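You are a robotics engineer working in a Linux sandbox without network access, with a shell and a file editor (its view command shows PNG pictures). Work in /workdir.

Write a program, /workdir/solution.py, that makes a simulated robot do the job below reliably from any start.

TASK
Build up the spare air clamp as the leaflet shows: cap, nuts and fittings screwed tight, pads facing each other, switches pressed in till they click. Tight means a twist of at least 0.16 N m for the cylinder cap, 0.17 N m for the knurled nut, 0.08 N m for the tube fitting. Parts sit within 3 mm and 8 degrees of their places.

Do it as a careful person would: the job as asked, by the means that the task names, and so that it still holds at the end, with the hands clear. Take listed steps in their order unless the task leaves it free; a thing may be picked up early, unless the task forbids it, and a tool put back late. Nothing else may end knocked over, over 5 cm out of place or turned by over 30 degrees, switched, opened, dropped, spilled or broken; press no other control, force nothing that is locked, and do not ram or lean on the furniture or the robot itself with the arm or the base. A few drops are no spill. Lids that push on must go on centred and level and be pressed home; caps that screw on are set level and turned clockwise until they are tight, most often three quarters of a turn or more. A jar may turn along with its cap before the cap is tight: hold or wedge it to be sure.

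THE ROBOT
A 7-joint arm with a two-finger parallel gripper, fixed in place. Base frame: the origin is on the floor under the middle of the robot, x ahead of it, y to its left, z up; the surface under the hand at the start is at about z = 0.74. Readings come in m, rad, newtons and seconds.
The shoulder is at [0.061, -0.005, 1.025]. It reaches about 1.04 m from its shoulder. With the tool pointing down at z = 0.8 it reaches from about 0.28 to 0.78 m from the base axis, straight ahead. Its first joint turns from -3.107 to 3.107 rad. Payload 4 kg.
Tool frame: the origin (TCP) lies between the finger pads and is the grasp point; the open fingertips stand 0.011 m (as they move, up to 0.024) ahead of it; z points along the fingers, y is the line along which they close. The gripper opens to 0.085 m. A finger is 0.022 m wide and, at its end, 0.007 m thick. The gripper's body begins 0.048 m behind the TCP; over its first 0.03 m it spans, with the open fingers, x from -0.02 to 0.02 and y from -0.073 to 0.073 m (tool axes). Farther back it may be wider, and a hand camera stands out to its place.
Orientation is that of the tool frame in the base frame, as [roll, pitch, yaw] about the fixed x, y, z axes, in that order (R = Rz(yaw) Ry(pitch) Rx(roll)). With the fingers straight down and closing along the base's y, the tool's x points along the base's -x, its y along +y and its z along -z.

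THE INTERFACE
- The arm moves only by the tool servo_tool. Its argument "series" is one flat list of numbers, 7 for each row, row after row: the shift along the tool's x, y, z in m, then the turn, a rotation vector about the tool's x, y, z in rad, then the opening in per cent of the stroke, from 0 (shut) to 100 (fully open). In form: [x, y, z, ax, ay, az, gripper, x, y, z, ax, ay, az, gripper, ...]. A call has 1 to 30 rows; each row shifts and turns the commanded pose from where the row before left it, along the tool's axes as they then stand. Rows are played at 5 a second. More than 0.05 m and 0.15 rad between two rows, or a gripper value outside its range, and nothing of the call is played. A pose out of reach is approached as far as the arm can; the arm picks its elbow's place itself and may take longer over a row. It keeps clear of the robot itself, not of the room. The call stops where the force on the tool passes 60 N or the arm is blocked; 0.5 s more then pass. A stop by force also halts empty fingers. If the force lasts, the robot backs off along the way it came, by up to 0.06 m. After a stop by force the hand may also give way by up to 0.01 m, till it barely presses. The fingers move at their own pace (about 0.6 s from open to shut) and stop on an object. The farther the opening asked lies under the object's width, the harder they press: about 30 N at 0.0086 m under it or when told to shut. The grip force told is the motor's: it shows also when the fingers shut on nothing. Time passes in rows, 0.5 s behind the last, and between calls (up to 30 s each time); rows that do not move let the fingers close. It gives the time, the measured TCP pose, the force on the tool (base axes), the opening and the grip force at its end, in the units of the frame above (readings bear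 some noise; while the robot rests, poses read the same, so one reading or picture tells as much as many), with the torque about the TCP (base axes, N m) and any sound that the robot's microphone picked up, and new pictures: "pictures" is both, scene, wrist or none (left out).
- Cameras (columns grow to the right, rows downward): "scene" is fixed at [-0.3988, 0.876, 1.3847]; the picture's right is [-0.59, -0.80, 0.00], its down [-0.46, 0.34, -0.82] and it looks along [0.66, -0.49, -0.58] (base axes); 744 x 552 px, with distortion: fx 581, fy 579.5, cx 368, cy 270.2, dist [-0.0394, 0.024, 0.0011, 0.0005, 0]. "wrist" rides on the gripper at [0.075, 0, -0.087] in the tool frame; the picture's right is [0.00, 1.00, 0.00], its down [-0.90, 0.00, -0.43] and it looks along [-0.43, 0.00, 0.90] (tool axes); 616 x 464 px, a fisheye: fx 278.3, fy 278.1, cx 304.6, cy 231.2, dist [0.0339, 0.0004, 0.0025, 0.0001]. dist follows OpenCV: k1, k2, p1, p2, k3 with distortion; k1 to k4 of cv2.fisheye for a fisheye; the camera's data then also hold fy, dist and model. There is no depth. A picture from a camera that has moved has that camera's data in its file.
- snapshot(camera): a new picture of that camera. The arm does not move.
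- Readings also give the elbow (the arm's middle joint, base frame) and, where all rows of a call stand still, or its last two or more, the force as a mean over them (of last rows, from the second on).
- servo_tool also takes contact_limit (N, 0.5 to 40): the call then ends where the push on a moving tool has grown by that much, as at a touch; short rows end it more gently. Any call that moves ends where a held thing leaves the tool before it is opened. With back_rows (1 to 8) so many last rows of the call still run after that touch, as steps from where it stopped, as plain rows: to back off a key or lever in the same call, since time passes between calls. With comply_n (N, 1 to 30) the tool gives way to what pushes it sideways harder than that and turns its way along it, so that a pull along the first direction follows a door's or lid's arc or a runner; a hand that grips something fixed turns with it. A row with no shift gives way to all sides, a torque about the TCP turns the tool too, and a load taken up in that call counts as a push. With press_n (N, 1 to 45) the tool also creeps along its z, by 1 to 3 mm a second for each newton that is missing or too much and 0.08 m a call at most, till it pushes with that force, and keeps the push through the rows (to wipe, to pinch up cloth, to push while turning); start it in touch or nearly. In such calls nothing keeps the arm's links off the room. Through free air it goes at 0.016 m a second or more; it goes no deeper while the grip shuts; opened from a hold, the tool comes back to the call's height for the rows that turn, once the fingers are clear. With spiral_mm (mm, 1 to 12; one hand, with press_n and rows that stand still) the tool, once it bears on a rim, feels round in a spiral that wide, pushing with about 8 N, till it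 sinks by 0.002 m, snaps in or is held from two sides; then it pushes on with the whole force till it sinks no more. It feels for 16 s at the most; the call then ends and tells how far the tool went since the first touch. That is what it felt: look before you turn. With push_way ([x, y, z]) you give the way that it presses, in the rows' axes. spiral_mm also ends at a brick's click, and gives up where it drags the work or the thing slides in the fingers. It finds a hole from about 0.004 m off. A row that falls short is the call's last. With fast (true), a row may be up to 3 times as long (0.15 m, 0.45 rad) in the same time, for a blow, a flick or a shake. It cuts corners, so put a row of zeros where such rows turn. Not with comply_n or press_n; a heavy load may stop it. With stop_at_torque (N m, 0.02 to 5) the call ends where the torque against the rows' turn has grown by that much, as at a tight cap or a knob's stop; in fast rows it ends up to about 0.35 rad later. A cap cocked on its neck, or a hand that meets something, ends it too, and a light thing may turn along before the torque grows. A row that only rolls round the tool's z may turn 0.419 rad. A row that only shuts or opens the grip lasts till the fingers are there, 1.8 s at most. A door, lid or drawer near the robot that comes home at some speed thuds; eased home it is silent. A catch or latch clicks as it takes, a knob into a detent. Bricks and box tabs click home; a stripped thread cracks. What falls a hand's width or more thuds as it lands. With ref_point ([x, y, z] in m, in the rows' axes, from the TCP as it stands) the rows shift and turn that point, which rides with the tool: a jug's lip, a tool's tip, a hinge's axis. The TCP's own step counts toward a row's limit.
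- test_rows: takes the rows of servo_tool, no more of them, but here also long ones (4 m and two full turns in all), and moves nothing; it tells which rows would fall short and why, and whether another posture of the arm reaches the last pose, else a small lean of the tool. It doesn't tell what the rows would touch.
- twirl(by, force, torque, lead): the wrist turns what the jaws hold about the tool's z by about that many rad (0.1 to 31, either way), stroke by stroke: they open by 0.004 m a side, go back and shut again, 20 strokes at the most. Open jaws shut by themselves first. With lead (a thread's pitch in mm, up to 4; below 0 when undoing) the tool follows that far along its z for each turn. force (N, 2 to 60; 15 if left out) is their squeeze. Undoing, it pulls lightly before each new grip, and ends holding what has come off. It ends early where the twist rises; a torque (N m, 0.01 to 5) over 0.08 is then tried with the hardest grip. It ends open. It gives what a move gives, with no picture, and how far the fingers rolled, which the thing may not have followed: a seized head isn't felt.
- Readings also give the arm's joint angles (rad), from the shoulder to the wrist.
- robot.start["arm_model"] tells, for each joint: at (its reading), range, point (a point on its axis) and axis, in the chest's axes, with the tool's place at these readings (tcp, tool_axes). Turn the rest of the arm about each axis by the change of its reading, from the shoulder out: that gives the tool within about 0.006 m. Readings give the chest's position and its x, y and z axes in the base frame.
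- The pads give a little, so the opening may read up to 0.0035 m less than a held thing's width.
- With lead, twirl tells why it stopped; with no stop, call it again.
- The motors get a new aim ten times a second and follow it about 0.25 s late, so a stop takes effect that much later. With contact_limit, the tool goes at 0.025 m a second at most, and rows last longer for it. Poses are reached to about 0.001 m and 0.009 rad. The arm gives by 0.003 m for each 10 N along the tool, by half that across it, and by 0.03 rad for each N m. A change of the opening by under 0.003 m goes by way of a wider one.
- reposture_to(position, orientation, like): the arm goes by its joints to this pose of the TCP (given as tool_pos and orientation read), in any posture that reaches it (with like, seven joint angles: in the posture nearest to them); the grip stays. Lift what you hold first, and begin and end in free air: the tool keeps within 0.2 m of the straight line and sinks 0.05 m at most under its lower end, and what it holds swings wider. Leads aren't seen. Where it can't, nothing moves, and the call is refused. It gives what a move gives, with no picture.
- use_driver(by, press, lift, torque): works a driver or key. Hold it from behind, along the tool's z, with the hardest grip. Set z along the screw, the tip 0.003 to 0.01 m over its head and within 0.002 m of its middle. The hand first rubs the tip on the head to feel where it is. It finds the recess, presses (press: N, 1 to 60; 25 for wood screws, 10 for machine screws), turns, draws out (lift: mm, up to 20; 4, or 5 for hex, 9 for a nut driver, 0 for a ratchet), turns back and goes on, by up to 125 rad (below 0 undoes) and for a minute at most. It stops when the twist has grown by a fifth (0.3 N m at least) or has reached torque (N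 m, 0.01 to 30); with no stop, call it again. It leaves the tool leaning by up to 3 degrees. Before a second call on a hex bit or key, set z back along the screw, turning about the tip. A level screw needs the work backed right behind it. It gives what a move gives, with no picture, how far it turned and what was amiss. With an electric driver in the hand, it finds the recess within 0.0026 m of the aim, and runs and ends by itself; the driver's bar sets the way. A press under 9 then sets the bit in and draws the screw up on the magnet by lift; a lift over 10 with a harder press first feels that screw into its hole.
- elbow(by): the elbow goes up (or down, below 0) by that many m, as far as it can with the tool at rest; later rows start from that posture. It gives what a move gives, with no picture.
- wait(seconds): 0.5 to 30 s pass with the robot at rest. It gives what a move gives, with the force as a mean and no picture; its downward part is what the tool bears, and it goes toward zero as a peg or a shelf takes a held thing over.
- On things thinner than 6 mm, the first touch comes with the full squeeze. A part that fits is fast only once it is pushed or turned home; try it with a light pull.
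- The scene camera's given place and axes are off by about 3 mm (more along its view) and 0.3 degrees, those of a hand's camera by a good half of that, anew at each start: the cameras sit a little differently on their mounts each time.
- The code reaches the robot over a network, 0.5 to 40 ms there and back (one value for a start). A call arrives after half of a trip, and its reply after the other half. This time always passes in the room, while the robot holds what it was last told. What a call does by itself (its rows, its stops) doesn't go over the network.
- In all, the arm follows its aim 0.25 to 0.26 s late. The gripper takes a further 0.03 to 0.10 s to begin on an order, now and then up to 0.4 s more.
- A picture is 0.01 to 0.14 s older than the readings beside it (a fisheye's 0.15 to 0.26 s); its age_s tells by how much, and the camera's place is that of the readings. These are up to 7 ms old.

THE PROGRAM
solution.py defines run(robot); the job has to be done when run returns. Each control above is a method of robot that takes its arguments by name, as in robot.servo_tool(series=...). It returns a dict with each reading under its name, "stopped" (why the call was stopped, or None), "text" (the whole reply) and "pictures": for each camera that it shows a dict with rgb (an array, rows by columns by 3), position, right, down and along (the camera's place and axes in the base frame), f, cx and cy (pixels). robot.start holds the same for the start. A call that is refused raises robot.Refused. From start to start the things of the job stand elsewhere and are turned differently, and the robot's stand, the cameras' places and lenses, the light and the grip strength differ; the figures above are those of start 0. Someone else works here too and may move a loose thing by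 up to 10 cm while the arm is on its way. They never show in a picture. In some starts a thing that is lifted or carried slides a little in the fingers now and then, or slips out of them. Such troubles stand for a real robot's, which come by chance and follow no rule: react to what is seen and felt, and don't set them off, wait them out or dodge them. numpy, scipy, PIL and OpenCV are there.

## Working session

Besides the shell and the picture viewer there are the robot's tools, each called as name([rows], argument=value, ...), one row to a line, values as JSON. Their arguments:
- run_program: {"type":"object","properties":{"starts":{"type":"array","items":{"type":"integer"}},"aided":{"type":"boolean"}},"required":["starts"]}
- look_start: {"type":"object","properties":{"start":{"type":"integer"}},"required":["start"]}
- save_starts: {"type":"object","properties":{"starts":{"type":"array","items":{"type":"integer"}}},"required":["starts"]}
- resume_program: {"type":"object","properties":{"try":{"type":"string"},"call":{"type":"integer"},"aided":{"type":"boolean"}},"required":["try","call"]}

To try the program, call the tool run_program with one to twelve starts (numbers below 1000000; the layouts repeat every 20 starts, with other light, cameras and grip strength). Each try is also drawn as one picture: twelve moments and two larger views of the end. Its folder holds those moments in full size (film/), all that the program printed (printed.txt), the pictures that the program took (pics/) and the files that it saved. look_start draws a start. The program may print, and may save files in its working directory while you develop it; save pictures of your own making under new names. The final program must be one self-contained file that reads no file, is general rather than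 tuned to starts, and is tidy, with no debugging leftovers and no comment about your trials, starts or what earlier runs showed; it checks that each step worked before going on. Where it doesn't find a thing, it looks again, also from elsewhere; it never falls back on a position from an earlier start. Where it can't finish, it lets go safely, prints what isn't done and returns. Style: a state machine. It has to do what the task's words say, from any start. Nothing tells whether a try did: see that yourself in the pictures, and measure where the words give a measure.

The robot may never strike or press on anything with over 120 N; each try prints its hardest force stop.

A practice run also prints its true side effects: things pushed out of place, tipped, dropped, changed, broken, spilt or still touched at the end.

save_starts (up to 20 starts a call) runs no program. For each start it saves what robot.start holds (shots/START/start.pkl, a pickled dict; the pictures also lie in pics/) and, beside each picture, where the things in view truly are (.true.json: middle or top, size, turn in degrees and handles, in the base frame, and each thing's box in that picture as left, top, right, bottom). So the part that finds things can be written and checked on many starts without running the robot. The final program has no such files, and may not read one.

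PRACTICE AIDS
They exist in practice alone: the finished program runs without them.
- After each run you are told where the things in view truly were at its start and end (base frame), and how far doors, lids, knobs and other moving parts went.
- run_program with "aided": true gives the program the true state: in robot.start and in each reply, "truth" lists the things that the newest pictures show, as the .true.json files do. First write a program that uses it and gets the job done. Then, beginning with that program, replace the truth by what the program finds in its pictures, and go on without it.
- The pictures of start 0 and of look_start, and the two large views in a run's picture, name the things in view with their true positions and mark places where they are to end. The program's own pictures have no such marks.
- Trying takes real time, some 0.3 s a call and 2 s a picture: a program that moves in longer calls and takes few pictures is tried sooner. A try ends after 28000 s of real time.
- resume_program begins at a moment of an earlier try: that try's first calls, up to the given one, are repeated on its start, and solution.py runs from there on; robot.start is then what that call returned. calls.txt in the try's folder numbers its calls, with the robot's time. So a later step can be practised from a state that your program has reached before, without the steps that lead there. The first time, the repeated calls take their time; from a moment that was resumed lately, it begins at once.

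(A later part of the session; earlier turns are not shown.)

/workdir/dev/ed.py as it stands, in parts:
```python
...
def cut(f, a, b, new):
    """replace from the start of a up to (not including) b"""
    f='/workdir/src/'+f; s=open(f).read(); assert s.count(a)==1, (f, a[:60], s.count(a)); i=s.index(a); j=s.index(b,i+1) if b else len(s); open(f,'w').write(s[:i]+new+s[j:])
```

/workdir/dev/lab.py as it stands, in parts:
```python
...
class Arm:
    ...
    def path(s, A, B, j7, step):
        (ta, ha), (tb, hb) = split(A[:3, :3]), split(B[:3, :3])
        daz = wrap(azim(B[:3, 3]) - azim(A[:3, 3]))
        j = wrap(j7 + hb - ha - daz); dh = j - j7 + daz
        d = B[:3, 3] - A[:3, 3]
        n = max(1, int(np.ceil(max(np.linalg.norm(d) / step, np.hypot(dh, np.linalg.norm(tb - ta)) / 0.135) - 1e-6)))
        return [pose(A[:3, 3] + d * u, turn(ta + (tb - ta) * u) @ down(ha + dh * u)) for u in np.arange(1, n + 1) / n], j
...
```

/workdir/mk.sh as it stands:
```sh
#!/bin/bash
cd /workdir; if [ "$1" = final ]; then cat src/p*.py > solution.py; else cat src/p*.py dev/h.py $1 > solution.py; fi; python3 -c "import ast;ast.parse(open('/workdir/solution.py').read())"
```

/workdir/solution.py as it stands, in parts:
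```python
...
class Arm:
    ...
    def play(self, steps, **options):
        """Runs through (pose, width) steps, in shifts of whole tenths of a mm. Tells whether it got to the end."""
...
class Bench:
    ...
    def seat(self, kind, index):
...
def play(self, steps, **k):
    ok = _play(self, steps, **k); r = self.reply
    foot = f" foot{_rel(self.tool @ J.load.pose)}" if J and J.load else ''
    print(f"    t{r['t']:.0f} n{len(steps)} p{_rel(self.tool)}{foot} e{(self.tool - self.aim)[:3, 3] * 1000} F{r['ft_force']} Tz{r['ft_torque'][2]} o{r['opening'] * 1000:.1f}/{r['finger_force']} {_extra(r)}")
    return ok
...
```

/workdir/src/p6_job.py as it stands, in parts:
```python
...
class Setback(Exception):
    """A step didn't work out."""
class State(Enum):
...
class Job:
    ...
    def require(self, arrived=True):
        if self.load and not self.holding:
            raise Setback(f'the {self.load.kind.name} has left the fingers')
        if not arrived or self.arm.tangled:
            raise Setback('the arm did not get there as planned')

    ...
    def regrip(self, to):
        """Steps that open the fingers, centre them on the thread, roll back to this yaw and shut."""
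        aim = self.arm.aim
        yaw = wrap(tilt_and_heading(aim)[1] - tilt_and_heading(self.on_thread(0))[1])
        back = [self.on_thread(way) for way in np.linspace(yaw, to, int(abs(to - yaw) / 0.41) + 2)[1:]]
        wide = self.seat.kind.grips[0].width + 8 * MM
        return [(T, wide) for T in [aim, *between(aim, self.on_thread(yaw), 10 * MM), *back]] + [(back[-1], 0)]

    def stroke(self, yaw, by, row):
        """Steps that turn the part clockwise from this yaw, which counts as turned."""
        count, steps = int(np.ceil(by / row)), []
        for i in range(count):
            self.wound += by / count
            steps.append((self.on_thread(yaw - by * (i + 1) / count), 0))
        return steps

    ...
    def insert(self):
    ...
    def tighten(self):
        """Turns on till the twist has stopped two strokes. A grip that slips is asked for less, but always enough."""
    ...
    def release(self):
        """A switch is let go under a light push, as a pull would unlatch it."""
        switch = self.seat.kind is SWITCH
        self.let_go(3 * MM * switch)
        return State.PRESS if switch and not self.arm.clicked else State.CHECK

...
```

```bash
cd /workdir && cat dev/ed.py && cat dev/e12.py && cat sum2.sh && cat dev/h.py && cat src/p4_arm.py
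```

```text
def sub(f, a, b):
    f='/workdir/src/'+f; s=open(f).read(); assert s.count(a)==1, (f, a[:60], s.count(a)); open(f,'w').write(s.replace(a,b))
def cut(f, a, b, new):
    """replace from the start of a up to (not including) b"""
    f='/workdir/src/'+f; s=open(f).read(); assert s.count(a)==1, (f, a[:60], s.count(a)); i=s.index(a); j=s.index(b,i+1) if b else len(s); open(f,'w').write(s[:i]+new+s[j:])


# ---- practice: true yaw through the tightening, then the twist on undoing; a pop on purpose
_survey = Job.survey
def survey(self):
    n = _survey(self); self.todo = [k for k in self.todo if k[0] is SWITCH or (k[1] == 0 and k[0] is not PAD)]; return n
Job.survey = survey
def true_yaw(self):
    r = self.arm.robot.snapshot(camera='wrist'); name = self.seat.kind.name
    c = [t for t in r['truth'] if t['name'] == name and 'centre' in t]
    t = min(c, key=lambda t: length(np.array(t['centre']) - self.seat.pose[:3, 3]), default=None); return t and round(t['yaw'])
_play2 = Arm.play
def play2(self, steps, **k):
    ok = _play2(self, steps, **k)
    if 'stop_at_torque' in k: print(f"  YAW {J.seat.kind.name} lim {k['stop_at_torque']:.2f} stop {not ok} Tz {self.reply['ft_torque'][2]} -> {true_yaw(J)}")
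    return ok
Arm.play = play2
_tighten = Job.tighten
def tighten(self):
    n = _tighten(self); arm = self.arm; arc = min(self.seat.arc, 0.5); name = self.seat.kind.name
    _play(arm, self.regrip(arc)); print(f'  YAW {name} after regrip', true_yaw(self), 'grip', arm.reply['finger_force'])
    _play(arm, self.stroke(arc, 0.25, 0.085)); print(f'  YAW {name} after last stroke', arm.reply['ft_torque'][2], true_yaw(self))
    _play(arm, self.regrip(-arc)); out = [f'{true_yaw(self)}']
    for a in np.linspace(-arc, arc, 13)[1:]:
        _play(arm, [(self.on_thread(a), 0)]); out.append(f"{arm.reply['ft_torque'][2] * 100:.0f}/{true_yaw(self)}")
    print(f'  YAW {name} undo', ' '.join(out))
    _play(arm, self.regrip(arc)); out = [f'{true_yaw(self)}']
    for a in np.linspace(arc, -arc, 13)[1:]:
        _play(arm, [(self.on_thread(a), 0)]); out.append(f"{arm.reply['ft_torque'][2] * 100:.0f}/{true_yaw(self)}")
    print(f'  YAW {name} redo', ' '.join(out))
    return n
Job.tighten = tighten
_release = Job.release
def release(self):
    if self.seat.kind is SWITCH:
        for i in range(14):
            if not self.arm.clicked: break
            self.arm.shift(UP * 0.7 * MM)
        self.let_go(); return State.PRESS
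    return _release(self)
Job.release = release
#!/bin/bash
# only the parts with incidents
for d in /workdir/runs/${1}*; do b=$(basename $d); /workdir/sum.sh "${b}/" 2>/dev/null | sed "1s/.*/== $b/" | grep '==\|<<\|NOT\|CRASH' | sed 's/ V\[[^]]*\] s[0-9.]*/ V/g; s/ L [-0-9.]* s[0-9.]*/ L/g; s/ S\[[^]]*\] y[-0-9.]* s[0-9.]*/ S/g; s/RECOVER /R /g; s/SURVEY/SV/g; s/ is missing or out of reach; looking again./ missing/g' | cut -c1-${2:-260}; done


# ================= dev harness =================
import pickle, time
np.set_printoptions(precision=1, suppress=True, linewidth=250)
J = None; NS = [0]
def _rel(T):
    if J is None or J.bench is None: return T[:3, 3] * 1000
    return apply(inverse(J.bench.clamp.pose), T[:3, 3]) * 1000
def _extra(r):
    known = ('t:', 'tool_pos', 'orientation', 'ft_', 'opening', 'finger_force', 'joint angles', 'elbow', 'chest', 'joints allow', 'truth', 'mean force')
    return ' | '.join(l for l in r['text'].split('\n') if l and not l.startswith(known)).replace("the force on the tool changed by as much as was asked; the commanded pose now lies on the row's line, as far along as the tool got", 'TOUCH')[:300]
_play = Arm.play
def play(self, steps, **k):
    ok = _play(self, steps, **k); r = self.reply
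    foot = f" foot{_rel(self.tool @ J.load.pose)}" if J and J.load else ''
    print(f"    t{r['t']:.0f} n{len(steps)} p{_rel(self.tool)}{foot} e{(self.tool - self.aim)[:3, 3] * 1000} F{r['ft_force']} Tz{r['ft_torque'][2]} o{r['opening'] * 1000:.1f}/{r['finger_force']} {_extra(r)}")
    return ok
Arm.play = play
_look = Arm.look
def look(self, camera='wrist'):
    snap = self.robot.snapshot; got = []
    class R:
        def __getattr__(s, n): return getattr(robot, n)
        def snapshot(s, **k): got.append(snap(**k)); return got[-1]
    robot = self.robot; self.robot = R()
    try: v = _look(self, camera)
    finally: self.robot = robot
    d = dict(got[0]['pictures'][camera]); b = J.bench
    pk = lambda t: t and (getattr(getattr(t, 'kind', None), 'name', None), t.pose)
    d.update(tool=self.tool, opening=self.opening, camera=self.camera, truth=got[0].get('truth'), state=J.now, todo=[(k.name, i) for k, i in J.todo[:1]], load=pk(J.load), t=self.reply['t'],
             clamp=b and b.clamp.pose, leaflet=b and b.leaflet and b.leaflet.pose, mat=b and b.mat, loose=b and [pk(t) for t in b.loose], fitted=b and [pk(t) for t in b.fitted.values()], seat=J.seat and J.seat.pose,
             point=J.grasp and J.grasp.grip.point, target=J.grasp and pk(J.grasp.thing))
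    TRUTH.append(got[0].get('truth')); pickle.dump(d, open(f'snap{NS[0]:03d}.pkl', 'wb')); print(f'    snap {NS[0]}'); NS[0] += 1
    return v
Arm.look = look
_ll = locate_load
def locate_load(view, tool, load, *a):
    r = _ll(view, tool, load, *a)
    print(f"  LOAD {load.kind.name} shift {(r.pose - load.pose)[0, 3] * 1000:.1f} score {r.score:.2f}")
    return r
_ls = Bench.on_seat
def on_seat(self, view, seat, *a):
    r = _ls(self, view, seat, *a); print(f"  SEAT {seat.kind.name} at" + (f"{_rel(r.pose)} yaw {wrap(yaw_of(r.pose) - yaw_of(J.seat.pose)) / DEG:.1f} score {r.score:.2f}" if r else ' NOT'))
    return r
Bench.on_seat = on_seat
_rf = Bench.refresh
def refresh(self, view, centre, target=None):
    r = _rf(self, view, centre, target)
    if target: print(f"  SEEN {target.kind.name} " + (f"moved{(r.middle - target.middle) * 1000} score {r.score:.2f}" if r else 'NOT'))
    return r
Bench.refresh = refresh
_step = Job.step
def step(self, state):
    global J; J = self; self.now = state.name; t = time.process_time()
    k = self.todo[0] if self.todo else None
    print(f"{state.name} {k and k[0].name} t{self.arm.reply['t']:.0f}")
    n = _step(self, state)
    if state is State.SURVEY: print('  FOUND', self.bench.clamp.score, [(x.kind.name, _rel(pose(x.middle)).round().tolist(), round(x.score, 2)) for x in self.bench.loose])
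    if n is State.PICK:
        g = self.grasp; L = lambda T: round(np.arctan2(-T[2, 0], -T[2, 2]) / DEG); x, _, z = apply(g.hold, g.grip.point)
        print(f"  GRASP{_rel(g.tool).round()} g{[k is g.grip for k in g.thing.kind.grips].index(True)} l{L(g.tool)} r{np.arcsin(g.tool[2, 1]) / DEG:.0f} d{min(11 - abs(x) * 1000, (fingertip(g.grip.width) - z) * 1000):.1f} open {g.opening * 1000:.0f} cost {g.cost:.1f} cpu {time.process_time() - t:.0f}"
              + (f" goal {_rel(pose(g.goal.middle)).round()} l{L(g.goal.pose @ inverse(g.hold))} t{np.arccos(np.clip(g.goal.pose[2, 2], -1, 1)) / DEG:.0f}" if g.goal else ''))
    open('progress.txt', 'a').write(f'{state.name} {k and k[0].name} {time.process_time():.0f}\n')
    return n
Job.step = step
_run = run
def run(robot):
    try: _run(robot)
    except Exception:
        import traceback; print(traceback.format_exc()); print('CRASH')
    print('\n' * 3000)
_id = Bench.identify
def identify_(self, views, kind, point, expected=None):
    t = time.process_time(); r = _id(self, views, kind, point, expected)
    tr = [x for d in TRUTH[-4:] for x in d or [] if 'centre' in x and x['name'].split()[-1] == kind.name.split()[-1]]
    tr = min(tr, key=lambda x: length(np.array(x['centre']) - point), default=None)
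    print(f"  IDENT {kind.name} n{len(views)} at{_rel(pose(point)).round()} exp {expected and round(expected.score, 2)} -> " + (f"{_rel(pose(r.middle)).round()} tilt {np.arccos(np.clip(r.pose[2, 2], -1, 1)) / DEG:.1f} score {r.score:.2f}" if r else 'NONE')
          + (f" | true err{((r.middle if r else point) - tr['centre']) * 1000} tilt {tr.get('tilt')}" if tr else '') + f" cpu {time.process_time() - t:.0f}")
    return r
Bench.identify = identify_
TRUTH = []
# ---------------------------------------------------------------- the arm

SHOULDER = np.array([0.061, -0.005, 1.025])
UPPER_ARM, FOREARM, HAND = 0.4208, 0.3185, 0.3095
FULL_SPAN = 0.73
CAMERA = np.array([0.075, 0, -0.087])
STROKE = 0.085
ROLL_LIMIT = 2.7
Posture = namedtuple('Posture', 'span radius bend roll twist')


def facing(heading, lean=0.0):
    """The axes of a tool that points down, leaning towards the heading, which is the way its camera looks."""
    return turn(UP * heading) @ turn(-LEFT * lean) @ POSE_DOWN


def tilt_and_heading(T):
    tilt = swing(-UP, T[:3, 2])
    return tilt, yaw_of(turn(-tilt) @ T[:3, :3] @ POSE_DOWN)


def lean_of(T):
    return np.arccos(np.clip(-T[2, 2], -1, 1))


def azimuth(position):
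    return np.arctan2(position[1] - SHOULDER[1], position[0] - SHOULDER[0])


def remoteness(position):
    """How far a place on the table is from where the arm is most nimble."""
    return abs(length((position - SHOULDER)[:2]) - 0.52)


def posture(T):
    """With the elbow up: how far the wrist is from the shoulder and from its axis, and its bend, roll and twist."""
    wrist = T[:3, 3] - HAND * T[:3, 2] - SHOULDER
    span, radius = length(wrist), length(wrist[:2])
    cosine = (span ** 2 + FOREARM ** 2 - UPPER_ARM ** 2) / (2 * span * FOREARM)
    slope = np.arctan2(wrist[2], radius) - np.arccos(np.clip(cosine, -1, 1))
    forearm = np.array([*(np.cos(slope) * wrist[:2] / radius), np.sin(slope)])
    hinge = unit(np.cross(forearm, T[:3, 2]))
    return Posture(span, radius, np.arccos(forearm @ T[:3, 2]), np.arctan2(hinge @ T[:3, 0], -hinge @ T[:3, 1]),
                   np.arccos(np.clip(hinge @ unit(np.cross(UP, wrist)), -1, 1)))


def leeway(T):
    """How far the wrist is from poses in which it may straighten and then fold over the wrong way, in rad."""
    wrist = posture(T)
    return min(1.3 - wrist.twist, wrist.bend - 0.35 - lean_of(T) * (0.25 + 0.22 * abs(wrist.roll)))


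def reachable(T):
    span, radius, bend, roll, _ = posture(T)
    return 0.3 < span < FULL_SPAN and radius > 0.25 and bend < 1.93 and abs(roll) < ROLL_LIMIT and leeway(T) > 0


def raised(T, by):
    """The pose, higher up by so much, and tilted about the TCP if the arm would be too short otherwise."""
    T = shifted(T, UP * by)
    side = turn(UP * azimuth(T[:3, 3])) @ LEFT
    tilted = (turned(T, -side * tilt * DEG, T[:3, 3]) for tilt in range(20))
    return next((one for one in tilted if posture(one).span < FULL_SPAN), T)


def lookout(spot, heading, height):
    """A pose with the camera this high over the spot, tilted as far as it takes to reach it, or None."""
    upright = pose(spot + UP * height, facing(heading)) @ pose(-CAMERA)
    side = turn(UP * azimuth(spot)) @ LEFT
    tilted = (turned(upright, side * tilt * DEG, spot) for tilt in sorted(range(-40, 41, 4), key=abs))
    return next((T for T in tilted if reachable(T) and posture(T).span < 0.69), None)


def between(A, B, step, roll=None):
    """Poses from A to B, a row apart: straight, or round the robot if the wrist's roll at A is given."""
    (tilt_a, heading_a), (tilt_b, heading_b) = tilt_and_heading(A), tilt_and_heading(B)
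    a, b = A[:3, 3], B[:3, 3]
    spin, sweep = wrap(heading_b - heading_a), 0.0
    if roll is not None:
        sweep = wrap(azimuth(b) - azimuth(a))
        spin += 2 * np.pi * round((posture(B).roll - roll + sweep - spin) / (2 * np.pi))
    b = SHOULDER + turn(-UP * sweep) @ (b - SHOULDER)
    way = np.hypot(length(b - a), sweep * max(length((a - SHOULDER)[:2]), length((b - SHOULDER)[:2])))
    count = max(1, int(np.ceil(max(way / step, (abs(spin) + length(tilt_b - tilt_a)) / 0.145) - 0.01)))
    return [pose(SHOULDER + turn(UP * sweep * u) @ (a + u * (b - a) - SHOULDER),
                 turn(tilt_a + u * (tilt_b - tilt_a)) @ facing(heading_a + u * spin))
            for u in np.arange(1, count + 1) / count]


class Arm:
    """Keeps the last readings, the commanded pose (aim) and opening (width), and whether a latch has clicked in."""

    def __init__(self, robot):
        self.robot = robot
        self.reply = robot.start
        self.aim = self.tool
        self.clicked = False
        self.width = min(self.opening, STROKE)
        self.camera = inverse(self.tool) @ place_of(robot.start['pictures']['wrist'])

    @property
    def tool(self):
        return pose(self.reply['tool_pos'], Rotation.from_euler('xyz', self.reply['orientation']).as_matrix())

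    @property
    def opening(self):
        return self.reply['opening']

    @property
    def roll(self):
        """The wrist's roll as posture tells it, in the turn where the last joint stands."""
        joint = self.reply['joint angles'][6]
        return joint + wrap(posture(self.aim).roll - joint)

    @property
    def tangled(self):
        """Whether the wrist is bent the wrong way, so that its joints aren't where posture tells."""
        *_, twist, bend, _ = self.reply['joint angles']
        return bend < 0.1 or abs(twist) > 2

    def call(self, control, **arguments):
        """Uses one of the robot's controls and listens: a latch snaps as it takes, and pops as it lets go."""
        reply = getattr(self.robot, control)(**arguments)
        heard = reply['text'].partition('heard:')[2].partition('\n')[0]
        self.clicked = (self.clicked or 'snap' in heard or 'click' in heard) and 'pop' not in heard
        return reply

    def play(self, steps, **options):
        """Runs through (pose, width) steps, in shifts of whole tenths of a mm. Tells whether it got to the end."""
        for first in range(0, len(steps), 30):
            poses, series = [self.aim], []
            for T, self.width in steps[first:first + 30]:
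                move = inverse(poses[-1]) @ T
                shift = np.round(move[:3, 3], 4)
                poses.append(pose(apply(poses[-1], shift), T[:3, :3]))
                series += [*shift, *turn_of(move[:3, :3]), np.clip(100 * self.width / STROKE, 0, 100)]
            self.reply = self.call('servo_tool', series=[float(x) for x in series], pictures='none', **options)
            self.aim = poses[-1]
            if self.reply['stopped'] or 'out of reach' in self.reply['text']:
                self.aim = self.halted(poses)
                return False
        return True

    def halted(self, poses):
        """The commanded pose after a stop: the measured one, or as far along the rows as the tool got."""
        if 'now the measured one' in self.reply['text']:
            return self.tool
        here = self.tool[:3, 3]
        options = []
        for A, B in zip(poses, poses[1:]):
            way = B[:3, 3] - A[:3, 3]
            options.append(shifted(A, way * np.clip((here - A[:3, 3]) @ way / (way @ way + 1e-12), 0, 1)))
        aim = min(options, key=lambda T: length(T[:3, 3] - here))
        astray = length(aim[:3, 3] - here) > 4 * MM or length(turn_of(aim[:3, :3].T @ self.tool[:3, :3])) > 0.04
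        return self.tool if astray else aim

    def follow(self, poses, width=None, **options):
        return self.play([(T, self.width if width is None else width) for T in poses], **options)

    def move(self, target, step=20 * MM, **options):
        return self.follow(between(self.aim, target, step), **options)

    def shift(self, by, step=20 * MM, **options):
        return self.move(shifted(self.aim, by), step, **options)

    def descend(self, target, stages, limit, point=(0, 0, 0)):
        """Comes down to the target in stages of (height, row length), and tells whether it met nothing.

        After each stage the aim is trimmed by how far the point, given in the tool's frame, is off.
        """
        trim, up = np.zeros(3), unit(UP - target[2, 1] * target[:3, 1])
        for height, step in stages:
            goal = shifted(target, up * height * MM)
            if not self.move(shifted(goal, trim), step * MM, contact_limit=limit):
                return False
            trim += 0.7 * (apply(goal, point) - apply(self.tool, point))
        return True

    def grip(self, width):
        self.follow([self.aim], width)

    def rest(self):
        self.reply = self.call('wait', seconds=0.5)

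    def look(self, camera='wrist'):
        if camera == 'scene':
            picture = self.call('snapshot', camera=camera)['pictures'][camera]
            return View(picture, place_of(picture))
        self.rest()
        picture = self.call('snapshot', camera=camera)['pictures'][camera]
        return View(picture, self.tool @ self.camera, hand(self.tool, self.opening))

    def unfold(self):
        """Brings a backward shoulder or a tangled wrist into the usual posture, high above the bench."""
        bearing = azimuth(self.aim[:3, 3])
        high = SHOULDER + turn(UP * bearing) @ (0.33, 0, 0.1)
        any(self.move(pose(high, self.aim[:3, :3]), 45 * MM) for _ in range(8))
        target = pose(high, facing(bearing + np.pi / 2))
        if self.aim[2, 3] < TABLE + 0.25:
            return
        try:
            self.reply = self.robot.reposture_to(
                position=high.tolist(), orientation=Rotation.from_matrix(target[:3, :3]).as_euler('xyz').tolist(),
                like=[bearing, 0.15, 0, 1.5, 0, 1.5, posture(target).roll])
            self.aim = target
        except self.robot.Refused:
            pass
```

```bash
cd /workdir && for d in runs/029_*; do echo == $d; grep -v "^\s*$" $d/printed.txt | grep -i "yaw\|tq\|plain\|torque" | head -40; done | cut -c1-200 | head -120
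```

```text
== runs/029_start45
  SEAT piston at[ 0.7  0.  25.9] yaw 0.0 score 0.86
  SEAT spring at[ 0.1  0.7 40. ] yaw 0.0 score 0.87
  YAW cylinder cap lim 0.29 stop False Tz 0.06 -> 81
    t196 n7 p[-0.4 -0.2 74.2] foot[-0.6 -0.2 48.3] e[0. 0. 0.] F[-0.6, 1.9, -0.1] Tz-0.13 o44.5/20.1 stopped in row 3: the torque grew by the amount asked; the commanded pose is now the measured one
  YAW cylinder cap lim 0.29 stop True Tz -0.13 -> 74
    t200 n7 p[ 0.1  0.2 73.4] foot[-0.2  0.1 47.5] e[0. 0. 0.] F[-0.7, 0.7, -0.3] Tz-0.01 o45.1/18.7 stopped in row 3: the torque grew by the amount asked; the commanded pose is now the measured one
  YAW cylinder cap lim 0.29 stop True Tz -0.01 -> 72
  YAW cylinder cap after regrip 72 grip 20.9
  YAW cylinder cap after last stroke 0.49 72
  YAW cylinder cap undo 72 -20/73 -10/73 -7/72 -31/76 -23/81 -21/86 -14/91 -9/95 -1/100 -3/105 -1/110 0/115
  YAW cylinder cap redo 115 3/110 5/105 0/100 9/96 16/91 17/86 25/81 34/77 41/72 47/72 32/72 30/72
  SEAT cylinder cap at[-0.   0.  48.1] yaw 0.0 score 0.87
  SEAT jaw at[-0.2 61.9 48.2] yaw -0.6 score 0.82
  YAW knurled nut lim 0.30 stop False Tz 0.06 -> 162
  YAW knurled nut lim 0.30 stop False Tz 0.01 -> 139
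  YAW knurled nut lim 0.28 stop False Tz 0.11 -> 139
  YAW knurled nut lim 0.26 stop False Tz 0.05 -> 138
  YAW knurled nut lim 0.24 stop False Tz 0.14 -> 138
  YAW knurled nut lim 0.22 stop False Tz 0.13 -> 138
    t471 n7 p[-0.4 77.7 84. ] foot[-0.3 77.8 56.1] e[0. 0. 0.] F[0.6, -1.1, -0.2] Tz0.05 o23.7/21.1 stopped in row 4: the torque grew by the amount asked; the commanded pose is now the measured one
  YAW knurled nut lim 0.21 stop True Tz 0.05 -> 138
    t474 n7 p[-0.2 78.3 83.7] foot[-0.3 78.2 55.8] e[0. 0. 0.] F[-0.1, 0.0, -0.6] Tz0.04 o23.4/20.6 stopped in row 3: the torque grew by the amount asked; the commanded pose is now the measured one
  YAW knurled nut lim 0.21 stop True Tz 0.04 -> 137
  YAW knurled nut after regrip 138 grip 20.8
  YAW knurled nut after last stroke 0.18 137
  YAW knurled nut undo 137 -10/137 -7/137 -6/138 -17/138 -15/141 -9/146 -11/151 -6/155 -7/160 -3/165 -3/169 -2/174
  YAW knurled nut redo 174 0/169 11/165 8/161 13/156 7/152 11/149 10/146 10/142 25/139 7/139 15/139 6/139
  SEAT knurled nut at[-0. 78. 55.] yaw 0.0 score 0.73
    t586 n7 p[-62.5  32.1  57.6] foot[-64.3  32.8  21.7] e[0. 0. 0.] F[-0.2, -0.6, -0.8] Tz-0.09 o17.0/20.5 stopped in row 7: the torque grew by the amount asked; the commanded pose is now the measure
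  YAW tube fitting lim 0.16 stop True Tz -0.09 -> -96
    t590 n7 p[-62.7  31.8  58.2] foot[-64.5  31.1  22.3] e[0. 0. 0.] F[0.6, -1.2, -0.2] Tz-0.05 o17.0/20.5 stopped in row 3: the torque grew by the amount asked; the commanded pose is now the measured
  YAW tube fitting lim 0.16 stop True Tz -0.05 -> -96
  YAW tube fitting after regrip -97 grip 20.6
  YAW tube fitting after last stroke 0.16 -97
  YAW tube fitting undo -96 -14/-96 -12/-93 -13/-89 -10/-84 -8/-80 -6/-75 -5/-70 0/-65 0/-60 -3/-56 1/-51 0/-46
  YAW tube fitting redo -46 0/-51 -4/-55 -1/-60 0/-65 1/-70 5/-74 3/-79 10/-83 9/-88 10/-90 11/-95 18/-97
  SEAT tube fitting at[-62.2  32.   23.1] yaw 0.0 score 0.75
  SEAT reed switch at[38.8 19.  24. ] yaw 0.0 score 0.68
  SEAT reed switch at[ 38.8 -19.   24.6] yaw 0.0 score 0.73
== runs/029_start49
  SEAT piston at[ 0.4  0.4 26. ] yaw 0.0 score 0.77
  SEAT spring at[ 0.2  0.2 40. ] yaw 0.0 score 0.73
    t200 n7 p[ 0.1 -0.2 75.6] foot[-1.   0.  49.7] e[0. 0. 0.] F[0.2, 1.4, 1.4] Tz-0.29 o44.4/29.5 stopped in row 7: the torque grew by the amount asked; the commanded pose is now the measured one
  YAW cylinder cap lim 0.29 stop True Tz -0.29 -> 113
    t204 n7 p[-0.3 -0.4 73.5] foot[-1.1 -1.2 47.6] e[0. 0. 0.] F[-2.3, -3.2, 0.9] Tz-0.32 o46.2/30.1 stopped in row 3: the torque grew by the amount asked; the commanded pose is now the measured one
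  YAW cylinder cap lim 0.29 stop True Tz -0.32 -> 115
  YAW cylinder cap after regrip 115 grip 29.7
  YAW cylinder cap after last stroke 0.38 110
  YAW cylinder cap undo 110 -32/114 -25/119 -8/124 -12/129 -5/134 1/139 -2/144 0/148 -1/153 1/158 -3/163 -8/168
  YAW cylinder cap redo 168 0/163 4/158 -2/153 3/149 3/144 4/139 9/134 11/130 22/125 23/120 24/116 27/111
  SEAT cylinder cap at[-0.   0.  47.4] yaw 0.0 score 0.86
  SEAT jaw at[ 0.4 61.9 48. ] yaw 0.6 score 0.71
  YAW knurled nut lim 0.30 stop False Tz 0.04 -> -90
    t449 n7 p[ 0.2 78.5 86.1] foot[ 0.1 79.6 57.7] e[0. 0. 0.] F[0.3, -0.5, 1.7] Tz-0.09 o23.2/29.6 stopped in row 4: the torque grew by the amount asked; the commanded pose is now the measured one
  YAW knurled nut lim 0.30 stop True Tz -0.09 -> -112
    t453 n7 p[ 0.3 77.1 83.1] foot[ 0.1 78.3 54.7] e[0. 0. 0.] F[-0.2, -1.1, 1.2] Tz0.02 o23.4/30.1 stopped in row 5: the torque grew by the amount asked; the commanded pose is now the measured one
  YAW knurled nut lim 0.30 stop True Tz 0.02 -> -114
  YAW knurled nut after regrip -114 grip 29.9
  YAW knurled nut after last stroke 0.12 -114
  YAW knurled nut undo -114 -16/-114 -25/-112 -16/-106 -12/-102 -10/-97 -4/-92 -8/-87 -4/-82 -1/-78 -3/-73 1/-68 -6/-63
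  YAW knurled nut redo -63 -1/-68 1/-72 -1/-77 3/-81 6/-86 11/-91 15/-95 19/-99 18/-102 24/-106 23/-109 30/-113
  SEAT knurled nut at[-0.  78.  55.8] yaw 0.0 score 0.79
    t564 n7 p[-62.6  32.5  58.8] foot[-62.5  32.4  23.5] e[0. 0. 0.] F[-1.7, -0.5, -0.6] Tz0.04 o16.7/29.8 stopped in row 7: the torque grew by the amount asked; the commanded pose is now the measured
  YAW tube fitting lim 0.16 stop True Tz 0.04 -> -31
    t567 n7 p[-62.   31.9  58.7] foot[-62.   32.2  23.4] e[0. 0. 0.] F[-1.2, 1.2, -0.2] Tz-0.11 o16.7/29.9 stopped in row 3: the torque grew by the amount asked; the commanded pose is now the measured
  YAW tube fitting lim 0.16 stop True Tz -0.11 -> -29
  YAW tube fitting after regrip -29 grip 29.8
  YAW tube fitting after last stroke 0.17 -31
  YAW tube fitting undo -31 -13/-26 -9/-22 -6/-17 -4/-12 -5/-7 0/-3 3/2 -3/7 -2/11 -3/16 -3/21 0/26
  YAW tube fitting redo 26 3/21 1/16 3/11 3/7 0/2 0/-3 3/-8 4/-12 12/-17 12/-22 12/-26 15/-31
  SEAT tube fitting at[-62.2  32.   22.9] yaw 0.0 score 0.61
  SEAT reed switch at[38.8 19.  24.7] yaw 0.0 score 0.63
  SEAT reed switch at[ 38.8 -19.   25.3] yaw 0.0 score 0.79
== runs/029_start53
  SEAT piston at[-0.  -0.4 26. ] yaw 0.0 score 0.70
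  SEAT spring at[ 0.5 -0.1 40. ] yaw 0.0 score 0.76
    t196 n7 p[-0.7  0.2 74.4] foot[-1.7  0.1 47.1] e[0. 0. 0.] F[-0.6, -0.5, -0.8] Tz-0.26 o45.8/43.8 stopped in row 7: the torque grew by the amount asked; the commanded pose is now the measured one
  YAW cylinder cap lim 0.29 stop True Tz -0.26 -> -14
    t200 n7 p[ 0.7  0.4 72.9] foot[-0.1 -0.2 45.6] e[0. 0. 0.] F[-1.0, -2.1, -0.3] Tz-0.21 o44.3/41.6 stopped in row 3: the torque grew by the amount asked; the commanded pose is now the measured one
  YAW cylinder cap lim 0.29 stop True Tz -0.21 -> -19
  YAW cylinder cap after regrip -19 grip 43.4
  YAW cylinder cap after last stroke 0.8 -19
  YAW cylinder cap undo -19 -26/-15 -26/-10 -17/-5 -13/0 -5/5 1/9 -4/14 -3/19 3/24 -2/29 0/33 1/38
  YAW cylinder cap redo 38 1/33 6/29 0/24 0/19 5/15 6/10 7/5 13/0 22/-4 20/-9 26/-14 27/-18
  SEAT cylinder cap at[-0.  -0.  47.2] yaw 0.0 score 0.87
  SEAT jaw at[ 0.2 61.8 47.8] yaw -1.5 score 0.56
  YAW knurled nut lim 0.30 stop False Tz 0.09 -> -120
    t443 n7 p[-0.1 78.2 85.2] foot[ 0.  78.4 57.4] e[0. 0. 0.] F[1.0, 0.1, -0.2] Tz-0.16 o23.1/43.5 stopped in row 4: the torque grew by the amount asked; the commanded pose is now the measured one
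  YAW knurled nut lim 0.30 stop True Tz -0.16 -> -146
  YAW knurled nut lim 0.30 stop False Tz 0.01 -> -154
    t453 n7 p[ 0.1 77.8 82.6] foot[ 0.  78.1 54.8] e[0. 0. 0.] F[-0.9, 0.7, -0.6] Tz-0.18 o23.2/43.3 stopped in row 2: the torque grew by the amount asked; the commanded pose is now the measured one
  YAW knurled nut lim 0.28 stop True Tz -0.18 -> -154
  YAW knurled nut after regrip -154 grip 43.4
  YAW knurled nut after last stroke 0.33 -154
  YAW knurled nut undo -154 -13/-150 -30/-146 -25/-141 -17/-136 -5/-131 -4/-126 -8/-121 -3/-116 -1/-112 1/-107 0/-102 -5/-97
  YAW knurled nut redo -97 0/-102 3/-106 2/-111 5/-116 8/-121 11/-125 11/-128 9/-131 21/-135 23/-139 28/-142 33/-145
  SEAT knurled nut at[ 0.  78.  55.5] yaw 0.0 score 0.81
    t564 n7 p[-62.5  32.1  59.4] foot[-62.  32.  24.] e[0. 0. 0.] F[-1.6, 0.2, 0.9] Tz-0.11 o17.0/43.6 stopped in row 7: the torque grew by the amount asked; the commanded pose is now the measured one
  YAW tube fitting lim 0.16 stop True Tz -0.11 -> -73
    t568 n7 p[-62.2  31.9  58.7] foot[-61.6  32.3  23.3] e[0. 0. 0.] F[0.9, -1.8, 1.4] Tz-0.05 o17.0/43.9 stopped in row 3: the torque grew by the amount asked; the commanded pose is now the measured 
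  YAW tube fitting lim 0.16 stop True Tz -0.05 -> -70
  YAW tube fitting after regrip -70 grip 43.3
  YAW tube fitting after last stroke 0.24 -73
  YAW tube fitting undo -73 -13/-68 -13/-64 -9/-59 -4/-54 -6/-50 -2/-45 -1/-40 0/-35 0/-31 1/-26 -1/-21 -1/-16
  YAW tube fitting redo -16 0/-21 0/-26 -3/-30 1/-35 -2/-40 5/-44 2/-49 5/-54 8/-59 17/-63 11/-68 21/-73
  SEAT tube fitting at[-62.2  32.   22.6] yaw 0.0 score 0.66
  SEAT reed switch at[38.8 19.  24.9] yaw 0.0 score 0.70
  SEAT reed switch at[ 38.8 -19.   24.4] yaw 0.0 score 0.75
== runs/029_start63
  SEAT piston at[ 0.1 -0.5 26. ] yaw 0.0 score 0.65
  SEAT spring at[ 0.1  0.2 40. ] yaw 0.0 score 0.75
  YAW cylinder cap lim 0.29 stop False Tz 0.24 -> -5
    t212 n7 p[ 0.2  0.  73.7] foot[ 0.2  0.  47.6] e[0. 0. 0.] F[0.4, 0.1, -0.7] Tz-0.14 o45.5/22.0 stopped in row 3: the torque grew by the amount asked; the commanded pose is now the measured one
  YAW cylinder cap lim 0.29 stop True Tz -0.14 -> -14
    t216 n7 p[-0.3 -0.7 72.5] foot[-0.4 -0.8 46.4] e[0. 0. 0.] F[-0.2, -0.3, 0.4] Tz-0.05 o45.2/21.4 stopped in row 3: the torque grew by the amount asked; the commanded pose is now the measured one
  YAW cylinder cap lim 0.29 stop True Tz -0.05 -> -15
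  YAW cylinder cap after regrip -15 grip 21.0
  YAW cylinder cap after last stroke 0.42 -15
  YAW cylinder cap undo -15 -28/-10 -25/-5 -18/-1 -16/4 -7/9 -4/14 1/19 0/24 -3/28 -1/33 -1/38 -2/43
```

```bash
cd /workdir && python3 - <<'E'
import sys; sys.path.insert(0,'dev')
from ed import *
cut('p6_job.py','    def tighten(self):','    def release(self):','''    def tighten(self):
        """Turns on till the twist has stopped two strokes. A grip that slips is asked for less, but always enough.

        As the hand springs back at such a stop, a short stroke without one comes last.
        """
        arm, tight, arc = self.arm, self.seat.kind.thread.tight, min(self.seat.arc, 0.5)
        stops = 0
        for strokes in range(18):
            self.require(arm.play(self.regrip(arc)))
            reserve = 0.02 + (0.6 * tight + 0.01) * 0.75 ** max(0, strokes - stops - 1)
            arrived = arm.play(self.stroke(arc, 2 * arc, 0.15), stop_at_torque=tight + reserve)
            stopped = 'torque grew' in arm.reply['text']
            self.require(arrived or stopped)
            stops += stopped
            if stops == 2:
                self.require(arm.play(self.regrip(arc) + self.stroke(arc, min(2 * arc, 0.25), 0.085)))
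                return State.RELEASE
        raise Setback(f'the {self.seat.kind.name} does not get tight')

''')
E
./mk.sh && grep -c "" solution.py && cp -r src /tmp/src_ctx9a
```

```text
2130
```

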